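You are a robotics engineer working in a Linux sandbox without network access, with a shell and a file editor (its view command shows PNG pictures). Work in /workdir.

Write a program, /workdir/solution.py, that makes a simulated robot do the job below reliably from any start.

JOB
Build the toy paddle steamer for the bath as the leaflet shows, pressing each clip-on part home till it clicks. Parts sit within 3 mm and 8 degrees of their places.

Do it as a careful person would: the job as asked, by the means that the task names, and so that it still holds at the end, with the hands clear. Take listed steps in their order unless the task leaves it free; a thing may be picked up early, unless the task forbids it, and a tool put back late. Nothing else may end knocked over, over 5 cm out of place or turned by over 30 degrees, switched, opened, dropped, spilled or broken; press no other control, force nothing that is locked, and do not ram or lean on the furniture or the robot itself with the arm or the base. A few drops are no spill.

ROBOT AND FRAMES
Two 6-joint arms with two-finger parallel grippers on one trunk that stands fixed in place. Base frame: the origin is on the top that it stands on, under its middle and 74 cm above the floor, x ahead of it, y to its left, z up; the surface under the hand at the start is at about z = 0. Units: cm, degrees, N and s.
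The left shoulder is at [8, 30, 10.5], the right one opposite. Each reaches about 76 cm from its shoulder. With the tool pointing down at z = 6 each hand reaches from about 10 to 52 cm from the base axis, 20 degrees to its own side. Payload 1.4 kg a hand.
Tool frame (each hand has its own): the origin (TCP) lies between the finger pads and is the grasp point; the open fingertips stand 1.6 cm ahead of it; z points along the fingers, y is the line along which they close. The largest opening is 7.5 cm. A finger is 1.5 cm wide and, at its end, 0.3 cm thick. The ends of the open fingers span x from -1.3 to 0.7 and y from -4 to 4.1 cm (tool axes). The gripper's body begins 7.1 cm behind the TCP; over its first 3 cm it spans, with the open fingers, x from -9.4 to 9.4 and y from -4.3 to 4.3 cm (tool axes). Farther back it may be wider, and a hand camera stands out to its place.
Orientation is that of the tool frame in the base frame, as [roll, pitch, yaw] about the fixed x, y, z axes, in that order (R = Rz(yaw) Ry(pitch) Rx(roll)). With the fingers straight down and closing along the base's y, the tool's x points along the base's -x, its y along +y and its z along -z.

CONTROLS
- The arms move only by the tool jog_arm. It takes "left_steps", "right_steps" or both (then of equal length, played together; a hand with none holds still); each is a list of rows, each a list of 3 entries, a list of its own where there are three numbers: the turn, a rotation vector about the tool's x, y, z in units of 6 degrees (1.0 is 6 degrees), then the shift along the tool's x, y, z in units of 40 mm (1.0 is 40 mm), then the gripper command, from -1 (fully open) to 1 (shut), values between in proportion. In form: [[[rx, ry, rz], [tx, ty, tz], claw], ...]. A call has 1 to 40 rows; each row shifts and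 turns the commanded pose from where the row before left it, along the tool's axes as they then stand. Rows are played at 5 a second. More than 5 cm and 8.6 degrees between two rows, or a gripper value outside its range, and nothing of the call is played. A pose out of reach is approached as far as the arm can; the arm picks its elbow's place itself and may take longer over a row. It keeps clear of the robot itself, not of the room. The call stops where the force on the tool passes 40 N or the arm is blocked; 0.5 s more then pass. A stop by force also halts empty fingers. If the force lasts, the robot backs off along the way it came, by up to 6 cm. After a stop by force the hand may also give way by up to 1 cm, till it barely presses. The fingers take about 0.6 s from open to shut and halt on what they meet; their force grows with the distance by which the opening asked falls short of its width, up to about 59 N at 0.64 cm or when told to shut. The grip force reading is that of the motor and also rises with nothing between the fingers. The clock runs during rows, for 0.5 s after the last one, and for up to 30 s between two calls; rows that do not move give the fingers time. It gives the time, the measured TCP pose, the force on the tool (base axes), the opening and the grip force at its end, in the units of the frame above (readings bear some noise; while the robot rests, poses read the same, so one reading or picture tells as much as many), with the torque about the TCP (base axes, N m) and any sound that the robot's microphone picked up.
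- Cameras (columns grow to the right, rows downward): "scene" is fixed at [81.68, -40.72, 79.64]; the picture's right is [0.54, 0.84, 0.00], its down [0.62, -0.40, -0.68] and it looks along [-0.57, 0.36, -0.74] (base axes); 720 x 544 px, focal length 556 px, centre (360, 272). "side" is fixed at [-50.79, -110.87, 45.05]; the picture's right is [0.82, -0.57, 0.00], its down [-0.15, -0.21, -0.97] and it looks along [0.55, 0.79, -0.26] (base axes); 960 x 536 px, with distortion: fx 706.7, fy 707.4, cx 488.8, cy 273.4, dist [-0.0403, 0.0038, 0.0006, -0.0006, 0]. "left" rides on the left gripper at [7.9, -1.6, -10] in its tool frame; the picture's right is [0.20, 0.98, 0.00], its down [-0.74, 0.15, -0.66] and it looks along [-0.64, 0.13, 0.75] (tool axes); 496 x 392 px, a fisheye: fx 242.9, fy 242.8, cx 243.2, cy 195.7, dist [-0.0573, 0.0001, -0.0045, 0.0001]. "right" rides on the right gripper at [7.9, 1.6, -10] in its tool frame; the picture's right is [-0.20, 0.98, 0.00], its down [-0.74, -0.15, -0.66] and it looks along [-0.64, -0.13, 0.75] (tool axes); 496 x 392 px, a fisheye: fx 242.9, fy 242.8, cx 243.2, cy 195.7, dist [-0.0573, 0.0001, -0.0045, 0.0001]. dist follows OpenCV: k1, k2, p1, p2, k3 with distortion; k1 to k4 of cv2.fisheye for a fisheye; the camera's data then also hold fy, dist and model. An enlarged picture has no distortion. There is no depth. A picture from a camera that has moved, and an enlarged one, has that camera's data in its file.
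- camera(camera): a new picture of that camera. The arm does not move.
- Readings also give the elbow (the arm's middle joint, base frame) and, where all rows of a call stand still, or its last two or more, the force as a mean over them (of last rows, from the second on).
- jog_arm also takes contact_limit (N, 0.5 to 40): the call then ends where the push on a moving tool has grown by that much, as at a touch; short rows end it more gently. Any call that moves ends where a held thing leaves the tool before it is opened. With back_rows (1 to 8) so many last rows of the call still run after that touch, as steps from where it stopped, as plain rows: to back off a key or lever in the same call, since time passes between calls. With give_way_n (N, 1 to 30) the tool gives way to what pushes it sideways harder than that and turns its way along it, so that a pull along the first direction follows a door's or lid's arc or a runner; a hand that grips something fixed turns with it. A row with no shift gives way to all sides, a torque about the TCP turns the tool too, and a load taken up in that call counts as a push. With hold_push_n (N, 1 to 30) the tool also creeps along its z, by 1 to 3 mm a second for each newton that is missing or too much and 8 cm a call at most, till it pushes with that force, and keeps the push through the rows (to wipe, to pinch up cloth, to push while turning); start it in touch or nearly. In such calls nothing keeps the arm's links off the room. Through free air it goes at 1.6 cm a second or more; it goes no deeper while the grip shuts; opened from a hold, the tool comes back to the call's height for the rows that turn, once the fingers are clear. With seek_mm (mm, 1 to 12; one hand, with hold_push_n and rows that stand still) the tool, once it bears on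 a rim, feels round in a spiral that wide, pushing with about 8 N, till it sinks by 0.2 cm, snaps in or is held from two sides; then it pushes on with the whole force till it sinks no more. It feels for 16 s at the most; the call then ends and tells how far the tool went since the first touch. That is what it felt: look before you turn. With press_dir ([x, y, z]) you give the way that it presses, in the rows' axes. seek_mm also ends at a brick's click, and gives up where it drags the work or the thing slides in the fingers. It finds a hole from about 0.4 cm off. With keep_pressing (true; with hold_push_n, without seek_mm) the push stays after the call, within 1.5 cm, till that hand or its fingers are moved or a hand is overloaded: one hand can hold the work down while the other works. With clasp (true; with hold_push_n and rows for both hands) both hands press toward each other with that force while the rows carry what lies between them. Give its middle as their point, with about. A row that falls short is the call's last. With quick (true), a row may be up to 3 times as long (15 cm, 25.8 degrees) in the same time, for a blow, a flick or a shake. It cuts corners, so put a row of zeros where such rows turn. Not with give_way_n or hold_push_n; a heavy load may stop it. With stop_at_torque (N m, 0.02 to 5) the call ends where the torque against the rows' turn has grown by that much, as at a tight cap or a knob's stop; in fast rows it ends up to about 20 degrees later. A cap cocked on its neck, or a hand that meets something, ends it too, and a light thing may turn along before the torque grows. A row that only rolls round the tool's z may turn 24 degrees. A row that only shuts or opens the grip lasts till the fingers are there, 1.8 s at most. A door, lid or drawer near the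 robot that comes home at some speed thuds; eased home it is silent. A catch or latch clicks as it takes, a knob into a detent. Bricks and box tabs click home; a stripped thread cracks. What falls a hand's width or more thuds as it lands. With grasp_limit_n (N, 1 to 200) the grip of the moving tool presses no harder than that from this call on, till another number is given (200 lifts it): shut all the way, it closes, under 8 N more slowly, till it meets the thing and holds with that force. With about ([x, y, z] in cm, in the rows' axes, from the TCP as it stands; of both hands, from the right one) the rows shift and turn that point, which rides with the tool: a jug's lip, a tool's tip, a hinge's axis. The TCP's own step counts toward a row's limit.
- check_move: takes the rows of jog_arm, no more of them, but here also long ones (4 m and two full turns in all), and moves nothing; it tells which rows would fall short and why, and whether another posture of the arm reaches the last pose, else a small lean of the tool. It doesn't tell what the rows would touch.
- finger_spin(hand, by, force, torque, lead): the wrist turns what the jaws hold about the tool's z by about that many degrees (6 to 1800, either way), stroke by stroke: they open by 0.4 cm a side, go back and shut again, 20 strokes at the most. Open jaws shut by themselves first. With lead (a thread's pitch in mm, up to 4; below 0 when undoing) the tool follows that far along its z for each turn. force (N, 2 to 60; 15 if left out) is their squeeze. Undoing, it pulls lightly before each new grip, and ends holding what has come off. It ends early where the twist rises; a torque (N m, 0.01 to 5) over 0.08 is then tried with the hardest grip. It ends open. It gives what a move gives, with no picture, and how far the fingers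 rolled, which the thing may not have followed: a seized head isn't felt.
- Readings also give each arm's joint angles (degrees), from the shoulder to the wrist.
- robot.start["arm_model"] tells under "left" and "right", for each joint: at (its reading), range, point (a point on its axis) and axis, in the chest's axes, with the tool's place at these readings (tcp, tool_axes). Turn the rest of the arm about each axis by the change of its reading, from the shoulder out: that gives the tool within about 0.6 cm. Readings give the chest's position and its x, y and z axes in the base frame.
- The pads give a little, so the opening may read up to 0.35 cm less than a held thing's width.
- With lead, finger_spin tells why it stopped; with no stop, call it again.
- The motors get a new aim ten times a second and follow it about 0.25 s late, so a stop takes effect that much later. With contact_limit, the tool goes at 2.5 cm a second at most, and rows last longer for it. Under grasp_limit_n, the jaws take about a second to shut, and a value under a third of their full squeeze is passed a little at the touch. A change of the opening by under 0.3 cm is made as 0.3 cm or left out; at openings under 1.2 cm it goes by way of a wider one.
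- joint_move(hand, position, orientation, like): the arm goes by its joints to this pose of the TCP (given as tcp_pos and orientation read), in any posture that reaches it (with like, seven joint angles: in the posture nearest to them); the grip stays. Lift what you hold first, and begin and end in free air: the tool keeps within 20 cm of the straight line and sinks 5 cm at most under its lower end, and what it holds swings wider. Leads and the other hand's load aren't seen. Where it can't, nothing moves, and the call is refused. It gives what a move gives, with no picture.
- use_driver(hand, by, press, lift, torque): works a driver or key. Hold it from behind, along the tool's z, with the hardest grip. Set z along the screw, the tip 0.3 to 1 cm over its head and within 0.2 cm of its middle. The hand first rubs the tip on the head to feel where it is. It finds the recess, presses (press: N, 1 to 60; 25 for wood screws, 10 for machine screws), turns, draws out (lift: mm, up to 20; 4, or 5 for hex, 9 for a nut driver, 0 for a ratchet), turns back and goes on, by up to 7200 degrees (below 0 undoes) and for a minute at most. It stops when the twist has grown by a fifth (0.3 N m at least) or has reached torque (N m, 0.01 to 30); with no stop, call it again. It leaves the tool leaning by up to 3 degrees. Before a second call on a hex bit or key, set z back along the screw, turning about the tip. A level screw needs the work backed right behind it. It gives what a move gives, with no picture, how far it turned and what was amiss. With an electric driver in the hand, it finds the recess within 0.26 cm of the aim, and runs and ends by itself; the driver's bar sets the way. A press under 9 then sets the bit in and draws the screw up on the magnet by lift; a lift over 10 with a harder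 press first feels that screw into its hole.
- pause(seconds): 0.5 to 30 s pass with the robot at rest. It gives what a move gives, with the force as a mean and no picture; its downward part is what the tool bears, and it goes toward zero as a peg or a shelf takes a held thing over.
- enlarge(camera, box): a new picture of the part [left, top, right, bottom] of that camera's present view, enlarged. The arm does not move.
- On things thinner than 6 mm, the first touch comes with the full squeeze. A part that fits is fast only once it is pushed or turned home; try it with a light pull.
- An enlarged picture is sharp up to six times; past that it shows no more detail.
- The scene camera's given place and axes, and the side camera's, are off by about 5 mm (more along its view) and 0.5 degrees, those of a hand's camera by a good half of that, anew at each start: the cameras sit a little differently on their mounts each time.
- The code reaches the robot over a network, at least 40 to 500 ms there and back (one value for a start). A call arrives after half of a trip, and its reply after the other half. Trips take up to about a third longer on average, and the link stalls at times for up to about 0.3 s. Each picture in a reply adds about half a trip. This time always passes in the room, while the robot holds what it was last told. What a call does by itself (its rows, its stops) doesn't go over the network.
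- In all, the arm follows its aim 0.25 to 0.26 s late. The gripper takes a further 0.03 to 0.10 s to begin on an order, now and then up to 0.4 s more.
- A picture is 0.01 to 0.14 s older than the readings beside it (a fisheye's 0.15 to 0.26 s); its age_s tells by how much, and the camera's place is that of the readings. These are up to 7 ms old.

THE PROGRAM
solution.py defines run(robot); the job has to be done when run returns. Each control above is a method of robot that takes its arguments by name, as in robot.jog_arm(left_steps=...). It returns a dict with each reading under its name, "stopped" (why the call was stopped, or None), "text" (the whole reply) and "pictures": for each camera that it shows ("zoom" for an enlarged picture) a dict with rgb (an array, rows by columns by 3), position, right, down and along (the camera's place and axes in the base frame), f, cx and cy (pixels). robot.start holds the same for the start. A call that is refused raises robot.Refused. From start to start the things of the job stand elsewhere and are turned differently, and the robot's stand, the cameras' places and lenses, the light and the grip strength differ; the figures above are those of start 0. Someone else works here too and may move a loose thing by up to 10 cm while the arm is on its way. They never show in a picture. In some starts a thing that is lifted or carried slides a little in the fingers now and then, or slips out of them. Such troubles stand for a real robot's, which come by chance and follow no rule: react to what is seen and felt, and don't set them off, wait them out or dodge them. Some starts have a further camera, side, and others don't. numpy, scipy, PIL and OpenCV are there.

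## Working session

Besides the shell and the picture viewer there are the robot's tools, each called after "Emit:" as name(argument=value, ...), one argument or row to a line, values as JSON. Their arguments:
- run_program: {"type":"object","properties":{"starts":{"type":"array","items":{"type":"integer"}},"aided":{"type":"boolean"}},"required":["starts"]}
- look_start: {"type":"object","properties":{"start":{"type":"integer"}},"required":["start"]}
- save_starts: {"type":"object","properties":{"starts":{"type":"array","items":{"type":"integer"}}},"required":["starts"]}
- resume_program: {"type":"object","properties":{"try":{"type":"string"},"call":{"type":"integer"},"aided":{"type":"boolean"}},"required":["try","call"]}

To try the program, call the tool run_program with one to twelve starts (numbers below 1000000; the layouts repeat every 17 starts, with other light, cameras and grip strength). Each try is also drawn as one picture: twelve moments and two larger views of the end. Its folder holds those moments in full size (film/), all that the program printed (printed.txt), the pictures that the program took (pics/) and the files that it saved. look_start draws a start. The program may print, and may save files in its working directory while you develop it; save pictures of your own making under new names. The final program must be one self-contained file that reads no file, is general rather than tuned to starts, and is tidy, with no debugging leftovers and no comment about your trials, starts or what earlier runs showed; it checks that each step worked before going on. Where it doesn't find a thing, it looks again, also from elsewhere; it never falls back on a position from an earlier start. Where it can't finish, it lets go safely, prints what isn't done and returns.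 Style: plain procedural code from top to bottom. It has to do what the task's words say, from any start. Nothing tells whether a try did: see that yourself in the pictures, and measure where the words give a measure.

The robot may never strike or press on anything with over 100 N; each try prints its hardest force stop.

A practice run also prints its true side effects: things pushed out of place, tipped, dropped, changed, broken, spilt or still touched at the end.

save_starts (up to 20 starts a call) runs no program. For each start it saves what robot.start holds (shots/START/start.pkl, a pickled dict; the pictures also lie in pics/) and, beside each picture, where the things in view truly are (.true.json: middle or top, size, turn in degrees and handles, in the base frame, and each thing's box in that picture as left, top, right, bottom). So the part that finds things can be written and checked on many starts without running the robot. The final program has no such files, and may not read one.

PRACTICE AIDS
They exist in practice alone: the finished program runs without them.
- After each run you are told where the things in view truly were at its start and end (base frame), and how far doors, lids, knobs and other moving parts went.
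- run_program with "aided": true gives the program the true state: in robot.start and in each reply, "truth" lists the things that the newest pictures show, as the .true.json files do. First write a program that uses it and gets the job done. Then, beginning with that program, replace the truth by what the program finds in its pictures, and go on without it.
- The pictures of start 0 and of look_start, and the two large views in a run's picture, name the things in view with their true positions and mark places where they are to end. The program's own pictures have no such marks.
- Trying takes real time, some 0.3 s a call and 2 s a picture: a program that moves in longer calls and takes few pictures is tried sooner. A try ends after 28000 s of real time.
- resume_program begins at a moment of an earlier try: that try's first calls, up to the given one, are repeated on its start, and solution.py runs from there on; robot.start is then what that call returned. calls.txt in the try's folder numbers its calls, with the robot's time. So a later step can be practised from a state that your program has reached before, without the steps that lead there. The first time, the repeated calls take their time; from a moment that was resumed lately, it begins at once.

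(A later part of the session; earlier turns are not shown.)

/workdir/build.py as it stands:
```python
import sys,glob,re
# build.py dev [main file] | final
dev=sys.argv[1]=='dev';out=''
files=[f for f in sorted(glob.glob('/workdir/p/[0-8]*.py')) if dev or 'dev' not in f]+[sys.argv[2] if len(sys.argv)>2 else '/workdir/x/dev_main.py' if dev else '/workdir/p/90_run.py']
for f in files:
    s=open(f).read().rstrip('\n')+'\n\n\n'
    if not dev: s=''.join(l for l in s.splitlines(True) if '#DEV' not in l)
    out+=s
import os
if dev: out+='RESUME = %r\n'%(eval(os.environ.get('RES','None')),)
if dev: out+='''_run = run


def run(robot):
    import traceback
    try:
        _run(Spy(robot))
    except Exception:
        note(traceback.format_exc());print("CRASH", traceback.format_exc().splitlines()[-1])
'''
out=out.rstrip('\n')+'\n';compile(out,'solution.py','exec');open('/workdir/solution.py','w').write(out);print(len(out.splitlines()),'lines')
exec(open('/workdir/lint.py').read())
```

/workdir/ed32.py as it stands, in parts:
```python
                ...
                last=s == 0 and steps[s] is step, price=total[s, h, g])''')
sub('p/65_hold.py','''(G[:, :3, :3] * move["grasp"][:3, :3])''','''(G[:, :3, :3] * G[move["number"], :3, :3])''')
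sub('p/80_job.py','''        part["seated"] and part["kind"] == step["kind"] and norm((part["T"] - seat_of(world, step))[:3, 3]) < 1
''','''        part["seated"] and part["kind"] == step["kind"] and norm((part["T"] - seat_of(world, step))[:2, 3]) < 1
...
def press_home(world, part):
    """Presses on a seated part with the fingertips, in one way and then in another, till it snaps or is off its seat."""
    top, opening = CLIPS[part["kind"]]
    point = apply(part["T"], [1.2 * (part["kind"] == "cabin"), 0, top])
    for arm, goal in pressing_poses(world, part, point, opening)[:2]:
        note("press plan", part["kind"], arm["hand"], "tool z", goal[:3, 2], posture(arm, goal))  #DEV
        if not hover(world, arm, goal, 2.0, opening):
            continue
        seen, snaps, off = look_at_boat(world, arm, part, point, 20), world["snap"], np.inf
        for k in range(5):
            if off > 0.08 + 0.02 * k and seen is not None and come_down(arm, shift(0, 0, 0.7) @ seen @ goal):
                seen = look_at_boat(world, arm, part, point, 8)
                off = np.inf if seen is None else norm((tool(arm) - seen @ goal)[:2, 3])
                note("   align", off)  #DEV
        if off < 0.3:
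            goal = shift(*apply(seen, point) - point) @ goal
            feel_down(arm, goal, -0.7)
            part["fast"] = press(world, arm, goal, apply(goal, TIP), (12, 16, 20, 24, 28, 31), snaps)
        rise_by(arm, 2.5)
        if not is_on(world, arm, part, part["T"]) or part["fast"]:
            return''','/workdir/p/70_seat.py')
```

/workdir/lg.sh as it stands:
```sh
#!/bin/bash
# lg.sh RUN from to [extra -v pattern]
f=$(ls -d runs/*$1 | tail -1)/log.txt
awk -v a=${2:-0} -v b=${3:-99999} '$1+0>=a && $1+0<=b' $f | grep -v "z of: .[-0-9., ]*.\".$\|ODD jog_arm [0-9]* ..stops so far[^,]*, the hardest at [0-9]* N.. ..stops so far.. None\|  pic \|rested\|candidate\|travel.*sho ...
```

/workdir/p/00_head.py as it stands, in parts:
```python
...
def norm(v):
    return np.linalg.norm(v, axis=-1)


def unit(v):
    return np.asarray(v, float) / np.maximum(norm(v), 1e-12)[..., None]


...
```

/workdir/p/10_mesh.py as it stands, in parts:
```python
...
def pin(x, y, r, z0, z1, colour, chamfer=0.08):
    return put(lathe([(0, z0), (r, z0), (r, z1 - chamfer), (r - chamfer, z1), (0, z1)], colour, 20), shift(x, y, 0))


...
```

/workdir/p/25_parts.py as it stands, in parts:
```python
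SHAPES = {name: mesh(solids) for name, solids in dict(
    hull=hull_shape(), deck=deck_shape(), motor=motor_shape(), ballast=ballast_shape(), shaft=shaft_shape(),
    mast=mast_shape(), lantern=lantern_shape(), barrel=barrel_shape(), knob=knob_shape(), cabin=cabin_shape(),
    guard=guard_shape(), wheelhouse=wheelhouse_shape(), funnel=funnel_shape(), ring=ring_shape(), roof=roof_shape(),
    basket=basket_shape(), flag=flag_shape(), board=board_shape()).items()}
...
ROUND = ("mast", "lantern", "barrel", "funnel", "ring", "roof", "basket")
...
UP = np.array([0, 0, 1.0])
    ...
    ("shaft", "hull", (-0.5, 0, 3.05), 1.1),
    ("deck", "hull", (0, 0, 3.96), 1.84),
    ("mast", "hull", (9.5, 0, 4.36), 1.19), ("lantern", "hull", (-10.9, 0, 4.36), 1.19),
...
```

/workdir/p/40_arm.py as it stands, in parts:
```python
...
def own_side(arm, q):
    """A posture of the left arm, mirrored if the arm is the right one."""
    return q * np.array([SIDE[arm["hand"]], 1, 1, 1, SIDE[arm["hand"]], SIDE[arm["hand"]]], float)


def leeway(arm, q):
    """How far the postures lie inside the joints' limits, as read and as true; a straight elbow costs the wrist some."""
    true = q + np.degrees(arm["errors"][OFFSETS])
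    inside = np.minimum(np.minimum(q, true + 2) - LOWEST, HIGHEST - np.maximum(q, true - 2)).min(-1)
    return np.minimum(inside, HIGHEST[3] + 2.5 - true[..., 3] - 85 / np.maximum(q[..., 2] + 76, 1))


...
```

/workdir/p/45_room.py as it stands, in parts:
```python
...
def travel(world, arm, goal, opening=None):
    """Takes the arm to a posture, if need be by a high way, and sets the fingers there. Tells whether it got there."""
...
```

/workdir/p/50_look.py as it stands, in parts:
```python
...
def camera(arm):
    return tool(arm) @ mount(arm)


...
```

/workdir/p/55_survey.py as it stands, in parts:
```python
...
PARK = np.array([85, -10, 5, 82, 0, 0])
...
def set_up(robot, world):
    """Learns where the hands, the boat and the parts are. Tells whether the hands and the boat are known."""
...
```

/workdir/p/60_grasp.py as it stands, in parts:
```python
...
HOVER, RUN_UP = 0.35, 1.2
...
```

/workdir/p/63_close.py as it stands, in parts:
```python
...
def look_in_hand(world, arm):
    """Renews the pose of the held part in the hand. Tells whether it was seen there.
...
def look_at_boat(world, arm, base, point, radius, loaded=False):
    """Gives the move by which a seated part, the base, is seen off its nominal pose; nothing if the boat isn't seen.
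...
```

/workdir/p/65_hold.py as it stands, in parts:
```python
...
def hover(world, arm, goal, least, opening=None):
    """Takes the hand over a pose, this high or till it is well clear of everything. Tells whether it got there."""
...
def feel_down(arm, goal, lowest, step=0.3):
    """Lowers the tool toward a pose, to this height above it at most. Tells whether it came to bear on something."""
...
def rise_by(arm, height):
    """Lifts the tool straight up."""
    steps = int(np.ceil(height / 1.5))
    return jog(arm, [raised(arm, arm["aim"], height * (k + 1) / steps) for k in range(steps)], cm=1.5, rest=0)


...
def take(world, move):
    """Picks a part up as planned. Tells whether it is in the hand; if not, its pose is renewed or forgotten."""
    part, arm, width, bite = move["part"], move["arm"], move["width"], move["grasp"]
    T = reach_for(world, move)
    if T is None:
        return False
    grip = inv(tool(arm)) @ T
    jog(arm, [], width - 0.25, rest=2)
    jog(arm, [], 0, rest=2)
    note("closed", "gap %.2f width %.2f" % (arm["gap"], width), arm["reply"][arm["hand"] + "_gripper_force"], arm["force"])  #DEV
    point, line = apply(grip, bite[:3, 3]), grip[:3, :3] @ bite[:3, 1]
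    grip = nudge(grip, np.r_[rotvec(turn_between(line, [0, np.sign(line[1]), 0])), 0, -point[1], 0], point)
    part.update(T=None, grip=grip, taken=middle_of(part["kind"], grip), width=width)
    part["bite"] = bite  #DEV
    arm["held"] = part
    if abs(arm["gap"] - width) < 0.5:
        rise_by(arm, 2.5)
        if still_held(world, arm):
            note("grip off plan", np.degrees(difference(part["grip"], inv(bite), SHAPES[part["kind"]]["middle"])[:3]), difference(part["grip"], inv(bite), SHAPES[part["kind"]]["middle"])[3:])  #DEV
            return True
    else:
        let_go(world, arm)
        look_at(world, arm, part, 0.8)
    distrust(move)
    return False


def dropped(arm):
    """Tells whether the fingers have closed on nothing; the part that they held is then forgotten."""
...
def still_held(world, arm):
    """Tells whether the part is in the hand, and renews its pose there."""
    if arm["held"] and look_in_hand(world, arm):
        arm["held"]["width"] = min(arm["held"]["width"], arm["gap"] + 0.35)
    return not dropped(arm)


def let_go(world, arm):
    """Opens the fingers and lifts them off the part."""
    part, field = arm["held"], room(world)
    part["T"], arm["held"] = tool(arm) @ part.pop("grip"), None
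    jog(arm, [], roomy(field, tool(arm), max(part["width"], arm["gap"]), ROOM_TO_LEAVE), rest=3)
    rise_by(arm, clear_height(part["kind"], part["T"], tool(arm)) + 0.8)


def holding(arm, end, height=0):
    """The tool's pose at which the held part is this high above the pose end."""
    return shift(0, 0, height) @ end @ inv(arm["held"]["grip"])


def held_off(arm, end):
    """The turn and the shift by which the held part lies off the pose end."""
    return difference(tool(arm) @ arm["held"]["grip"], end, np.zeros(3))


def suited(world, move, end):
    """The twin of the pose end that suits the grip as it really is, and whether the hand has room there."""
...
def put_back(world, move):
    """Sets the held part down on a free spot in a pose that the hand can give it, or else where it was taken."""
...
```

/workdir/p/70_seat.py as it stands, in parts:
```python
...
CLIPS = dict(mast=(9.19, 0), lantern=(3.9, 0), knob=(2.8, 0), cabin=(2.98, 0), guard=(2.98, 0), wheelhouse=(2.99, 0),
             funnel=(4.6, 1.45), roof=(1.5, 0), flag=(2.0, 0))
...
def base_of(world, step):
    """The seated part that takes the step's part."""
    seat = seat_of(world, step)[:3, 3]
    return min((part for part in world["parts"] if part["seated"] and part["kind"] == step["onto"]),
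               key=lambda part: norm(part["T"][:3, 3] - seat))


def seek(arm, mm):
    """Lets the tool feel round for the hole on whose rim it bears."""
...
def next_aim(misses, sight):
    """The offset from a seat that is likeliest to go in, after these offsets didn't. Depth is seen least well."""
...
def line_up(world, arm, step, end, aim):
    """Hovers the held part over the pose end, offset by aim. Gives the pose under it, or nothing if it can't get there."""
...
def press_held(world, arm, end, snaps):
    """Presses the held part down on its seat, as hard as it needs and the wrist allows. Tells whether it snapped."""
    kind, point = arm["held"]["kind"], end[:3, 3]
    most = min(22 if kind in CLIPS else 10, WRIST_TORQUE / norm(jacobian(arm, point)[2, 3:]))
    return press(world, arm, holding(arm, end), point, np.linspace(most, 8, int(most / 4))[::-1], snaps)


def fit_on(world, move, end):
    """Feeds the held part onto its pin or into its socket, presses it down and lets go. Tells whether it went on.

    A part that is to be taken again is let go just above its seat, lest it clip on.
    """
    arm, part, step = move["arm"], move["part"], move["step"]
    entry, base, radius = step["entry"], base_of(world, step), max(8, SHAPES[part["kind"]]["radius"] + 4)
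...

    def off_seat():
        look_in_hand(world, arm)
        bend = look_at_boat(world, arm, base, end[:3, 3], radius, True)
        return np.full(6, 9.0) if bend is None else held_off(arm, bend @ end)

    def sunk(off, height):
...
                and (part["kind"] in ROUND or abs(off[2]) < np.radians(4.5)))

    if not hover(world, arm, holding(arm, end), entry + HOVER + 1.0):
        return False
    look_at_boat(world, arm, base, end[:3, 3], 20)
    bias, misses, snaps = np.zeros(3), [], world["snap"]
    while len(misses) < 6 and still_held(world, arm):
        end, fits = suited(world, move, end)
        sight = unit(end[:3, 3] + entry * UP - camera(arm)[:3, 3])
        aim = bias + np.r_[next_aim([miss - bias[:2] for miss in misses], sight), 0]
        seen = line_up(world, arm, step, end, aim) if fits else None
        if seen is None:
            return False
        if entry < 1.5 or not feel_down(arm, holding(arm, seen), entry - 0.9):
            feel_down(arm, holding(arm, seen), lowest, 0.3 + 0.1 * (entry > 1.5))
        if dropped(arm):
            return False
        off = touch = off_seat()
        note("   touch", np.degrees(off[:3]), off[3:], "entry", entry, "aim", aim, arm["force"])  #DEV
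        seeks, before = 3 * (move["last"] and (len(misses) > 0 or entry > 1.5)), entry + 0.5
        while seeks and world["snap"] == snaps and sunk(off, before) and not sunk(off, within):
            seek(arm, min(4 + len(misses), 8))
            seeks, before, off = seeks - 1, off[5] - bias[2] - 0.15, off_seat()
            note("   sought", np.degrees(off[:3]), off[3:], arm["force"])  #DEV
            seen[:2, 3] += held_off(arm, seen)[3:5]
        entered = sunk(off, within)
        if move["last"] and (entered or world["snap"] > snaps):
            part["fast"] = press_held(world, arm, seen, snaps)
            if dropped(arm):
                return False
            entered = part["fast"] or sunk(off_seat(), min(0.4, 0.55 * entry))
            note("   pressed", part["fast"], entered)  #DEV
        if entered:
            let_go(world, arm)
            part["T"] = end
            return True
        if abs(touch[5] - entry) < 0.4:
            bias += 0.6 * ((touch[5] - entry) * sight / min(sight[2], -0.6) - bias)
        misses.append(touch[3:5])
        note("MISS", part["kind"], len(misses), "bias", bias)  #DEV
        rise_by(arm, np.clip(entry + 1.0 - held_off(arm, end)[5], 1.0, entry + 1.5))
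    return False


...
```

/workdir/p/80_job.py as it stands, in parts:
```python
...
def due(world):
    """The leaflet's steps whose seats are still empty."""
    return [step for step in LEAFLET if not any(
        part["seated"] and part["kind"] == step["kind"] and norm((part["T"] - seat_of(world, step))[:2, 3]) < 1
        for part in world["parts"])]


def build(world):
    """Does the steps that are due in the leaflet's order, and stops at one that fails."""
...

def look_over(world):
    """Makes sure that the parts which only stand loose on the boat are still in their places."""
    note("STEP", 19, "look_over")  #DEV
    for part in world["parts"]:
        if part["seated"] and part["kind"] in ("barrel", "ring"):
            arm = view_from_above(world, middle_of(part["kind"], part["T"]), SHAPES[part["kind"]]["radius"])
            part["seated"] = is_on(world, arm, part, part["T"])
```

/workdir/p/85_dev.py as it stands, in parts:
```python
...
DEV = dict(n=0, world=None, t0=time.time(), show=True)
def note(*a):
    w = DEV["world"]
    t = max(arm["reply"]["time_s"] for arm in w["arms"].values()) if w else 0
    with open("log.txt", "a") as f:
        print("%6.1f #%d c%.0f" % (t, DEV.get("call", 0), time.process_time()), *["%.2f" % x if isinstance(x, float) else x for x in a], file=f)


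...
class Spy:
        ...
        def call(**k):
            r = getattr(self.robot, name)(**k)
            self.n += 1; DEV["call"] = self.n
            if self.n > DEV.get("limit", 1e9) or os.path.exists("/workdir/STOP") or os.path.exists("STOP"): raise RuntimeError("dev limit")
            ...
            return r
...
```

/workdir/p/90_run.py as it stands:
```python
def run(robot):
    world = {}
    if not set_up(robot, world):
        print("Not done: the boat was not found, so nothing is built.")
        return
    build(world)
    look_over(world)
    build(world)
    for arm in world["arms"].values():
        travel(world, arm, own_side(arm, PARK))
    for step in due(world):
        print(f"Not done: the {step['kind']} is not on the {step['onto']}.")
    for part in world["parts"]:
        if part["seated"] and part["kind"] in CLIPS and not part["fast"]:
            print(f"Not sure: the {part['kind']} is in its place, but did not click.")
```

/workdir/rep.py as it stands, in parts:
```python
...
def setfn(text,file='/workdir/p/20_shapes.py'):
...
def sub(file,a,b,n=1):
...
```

```bash
cd /workdir; W=190 ./lg.sh 033_start2 440 640 'pic \|rested\|refit\|locate\|settled\|hover\|suited\|boat support' | head -60
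```

```text
 441.2 #299 closed gap 3.92 width 3.93 48.20 [-0.5 1.3 2.1]
 442.4 #301 grip off plan [0.07 -0.19 -0.03] [-0.01 -0.01 -0.09]
 453.4 #307 align [-0.42 0. 0.02] [0.04 -0.1 0.27] [0.9 0.6 1.8] [-0.04 -0.06 0.73 -0.73 0.58 -0.21]
 456.6 #309 align [-0.15 0.18 -0.1 ] [-0.15 -0.02 -0.13] [2.1 1.8 0.3] [-0.09 -0.06 0.62 -0.77 0.6 -0.32]
 459.8 #311 align [0.03 0.01 -0.14] [0.09 0.03 -0. ] [-0.7 -0.5 1.4] [-0.09 -0.22 0.85 -0.81 0.57 -0.38]
 463.0 #313 align [-0.04 0.43 0.11] [-0.08 -0.04 -0.21] [3.6 2.3 1.5] [-0.03 -0.3 0.62 -0.74 0.52 -0.28]
 465.0 #314 down 1.68 [-0.09 0.01 1.83] [4.3 0.2 6.7]
 465.0 #316 touch [0.69 0.26 0.08] [-0.07 0.02 1.87] entry 1.84 aim [0. 0. 0.] [4.3 0.2 6.7]
 465.0 #317 ODD jog_arm 317 ['the right tool went since the first touch: [-0.2, 0.2, -0.92]', 'stopped in row 3 (right hand): it sank and bears again, or is held from two sides; the commande
 473.5 #317 SEEK 4 [-0.23 0.2 -0.97] [-2.1 -1.4 0.4] tool z [0.01 -0.01 -1. ]
 473.5 #319 sought [4.8 -0.6 1.1] [-0.28 0.14 0.99] [-2.1 -1.4 0.4]
 473.5 #320 ODD jog_arm 320 ['the right tool went since the first touch: [-0.06, 0.04, -0.02]']
 492.3 #320 SEEK 4 [-0.01 -0.07 -0.12] [3.1 3.3 12.1] tool z [0.02 -0.03 -1. ]
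 492.3 #322 sought [4.61 -1.47 1.35] [-0.36 0.16 1. ] [3.1 3.3 12.1]
 492.3 #322 MISS deck 1 bias [-0. -0.01 0.02]
 498.4 #326 align [0.9 0.82 -0.18] [-0.24 0.51 -0.26] [-0.4 -0.1 -0.2] [-0.02 -0.55 0.3 -0.47 -0.14 -0.37]
 501.5 #328 align [0.39 0.17 0.06] [0.13 0.17 -0.07] [-1. 0.5 0.6] [0.04 -0.85 0.71 -0.57 -0.41 -0.31]
 504.8 #330 align [-0.15 0.54 0.14] [-0.25 -0.09 -0.28] [3.5 1.8 1.9] [0.04 -0.84 0.28 -0.48 -0.48 -0.18]
 508.2 #332 align [0.27 -0.18 -0. ] [0.1 0.07 -0.05] [1.4 0.9 0.6] [0.04 -0.85 0.26 -0.3 -0.59 -0.15]
 511.5 #334 align [-0.21 0.11 -0.03] [-0.09 -0.12 -0.17] [3.9 3.5 1. ] [0.08 -0.8 -0.05 -0.16 -0.48 -0.15]
 514.7 #336 align [-0. -0.14 0.05] [0.08 0.02 0.03] [-4.1 -1.7 -1.5] [0.08 -0.75 -0.12 -0.09 -0.46 -0.15]
 516.8 #337 down 1.92 [0.05 0. 1.96] [1.7 0.1 0.7]
 517.9 #338 down 1.62 [0.05 -0.01 1.83] [-0.9 0.1 3.6]
 517.9 #340 touch [0.35 0.21 0.14] [0.06 0.02 1.88] entry 1.84 aim [0.07 -0.04 0.02] [-0.9 0.1 3.6]
 517.9 #341 ODD jog_arm 341 ['the right tool went since the first touch: [-0.18, 0.49, -1.71]', 'stopped in row 3 (right hand): it sank and bears again, or is held from two sides; the comman
 530.3 #341 SEEK 5 [-0.25 0.4 -1.79] [3.1 2.3 6.2] tool z [-0.01 -0.14 -0.99]
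 530.3 #343 sought [0.93 0.21 0.33] [-0.13 0.16 0.15] [3.1 2.3 6.2]
 533.3 #344 press 8.00 [-0. 0.07 -0.03] [5.2 3.7 10.4] low 0.00
 534.4 #345 press 10.00 [0.01 0.04 -0.11] [1.3 1.1 12.4] low 0.00
 535.8 #348 pressed False True
 540.1 #352 IS ON? deck 0.83 free 0.82 colour 0.75 [0.02 -0.12 0.14] [-0.03 0.26 0.08] False False
 540.1 #352 RESULT deck True fast False 0 0
 540.1 #352 saved w19.pkl call 352
```

```bash
cd /workdir && python - <<'E'
from rep import *
sub('p/25_parts.py','(0, 0, 3.96), 1.84)','(0, 0, 3.96), 1.92)')
setfn('''def fit_on(world, move, end):
    """Feeds the held part onto its pin or into its socket, presses it down and lets go. Tells whether it went on.

    A part that is to be taken again is let go just above its seat, lest it clip on. After a miss, the height of the
    touch tells how far the camera misjudges the part; so does an end of the deck that has found its pin.
    """
    arm, part, step = move["arm"], move["part"], move["step"]
    entry, base, radius = step["entry"], base_of(world, step), max(8, SHAPES[part["kind"]]["radius"] + 4)
    lowest, within = -0.8 if move["last"] else 0.4, min(0.8 * entry, 0.4 + 0.3 * entry, 0.8)

    def off_seat():
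        look_in_hand(world, arm)
        bend = look_at_boat(world, arm, base, end[:3, 3], radius, True)
        return np.full(6, 9.0) if bend is None else held_off(arm, bend @ end)

    def sunk(off, height):
        return (-0.7 < off[5] - bias[2] < height and norm(off[3:5] - bias[:2]) < 1 and norm(off[:2]) < np.radians(12)
                and (part["kind"] in ROUND or abs(off[2]) < np.radians(4.5)))

    if not hover(world, arm, holding(arm, end), entry + HOVER + 1.0):
        return False
    look_at_boat(world, arm, base, end[:3, 3], 20)
    bias, misses, snaps = np.zeros(3), [], world["snap"]
    for k in range(6):
        if not still_held(world, arm):
            return False
        end, fits = suited(world, move, end)
        sight = unit(end[:3, 3] + entry * UP - camera(arm)[:3, 3])
        aim = bias + np.r_[next_aim([miss - bias[:2] for miss in misses], sight), 0]
        seen = line_up(world, arm, step, end, aim) if fits else None
        if seen is None:
            return False
        if entry < 1.5 or not feel_down(arm, holding(arm, seen), entry - 0.9):
            feel_down(arm, holding(arm, seen), lowest, 0.3 + 0.1 * (entry > 1.5))
        if dropped(arm):
            return False
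        off = touch = off_seat()
        note("   touch", np.degrees(off[:3]), off[3:], "entry", entry, "aim", aim, arm["force"])  #DEV
        if (k or entry > 1.5) and move["last"] and world["snap"] == snaps and sunk(off, entry + 0.5) and not sunk(off, within):
            seek(arm, min(3 + k, 8))
            off = off_seat()
            note("   sought", np.degrees(off[:3]), off[3:], arm["force"])  #DEV
            seen[:2, 3] += held_off(arm, seen)[3:5]
        entered = sunk(off, within)
        if move["last"] and (entered or world["snap"] > snaps):
            part["fast"] = press_held(world, arm, seen, snaps)
            if dropped(arm):
                return False
            entered = part["fast"] or sunk(off_seat(), min(0.4, 0.55 * entry))
            note("   pressed", part["fast"], entered)  #DEV
        if entered:
            let_go(world, arm)
            part["T"] = end
            return True
        misses.append(touch[3:5])
        if part["kind"] == "deck" and sunk(off, 1.3):
            lower = min((off[3:] + np.cross(off[:3], x * end[:3, 0]) for x in (-10.9, 9.5)), key=lambda at: at[2])
            bias[:2], misses = 0.3 * bias[:2] + 0.7 * lower[:2], []
        elif abs(touch[5] - entry) < 0.4 and part["kind"] != "deck":
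            bias += 0.6 * ((touch[5] - entry) * sight / min(sight[2], -0.6) - bias)
        note("MISS", part["kind"], k + 1, "bias", bias)  #DEV
        rise_by(arm, np.clip(entry + 1.0 - held_off(arm, end)[5], 1.0, entry + 1.5))
    return False''','/workdir/p/70_seat.py')
sub('p/65_hold.py','''    arm["held"] = part
''','''    arm.update(held=part, move=move)
''')
sub('p/80_job.py','''def look_over(world):''','''def empty_hands(world):
    """Lifts the hands clear, and sets down what they hold."""
    for arm in world["arms"].values():
        rise_by(arm, 4)
        if arm["held"]:
            put_back(world, arm["move"])


def look_over(world):''')
open('p/90_run.py','w').write('''def run(robot):
    world = {}
    if not set_up(robot, world):
        print("Not done: the boat was not found, so nothing is built.")
        return
    for _ in range(3):
        try:
            if due(world):
                build(world)
                look_over(world)
        except (robot.Refused, ValueError) as trouble:
            print("Interrupted:", trouble)
            empty_hands(world)
    for arm in world["arms"].values():
        travel(world, arm, own_side(arm, PARK))
    for step in due(world):
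        print(f"Not done: the {step['kind']} is not on the {step['onto']}.")
    for part in world["parts"]:
        if part["seated"] and part["kind"] in CLIPS and not part["fast"]:
            print(f"Not sure: the {part['kind']} is in its place, but did not click.")
''')
E
python build.py dev
python - <<'E'
print([ (s+17*k) for s,k in zip((1,4,6,7,9,10,11,13,14,15,16,12),range(6,18))])
E
```

```text
2862 lines
unused ['empty_hands']
[103, 123, 142, 160, 179, 197, 215, 234, 252, 270, 288, 301]
```

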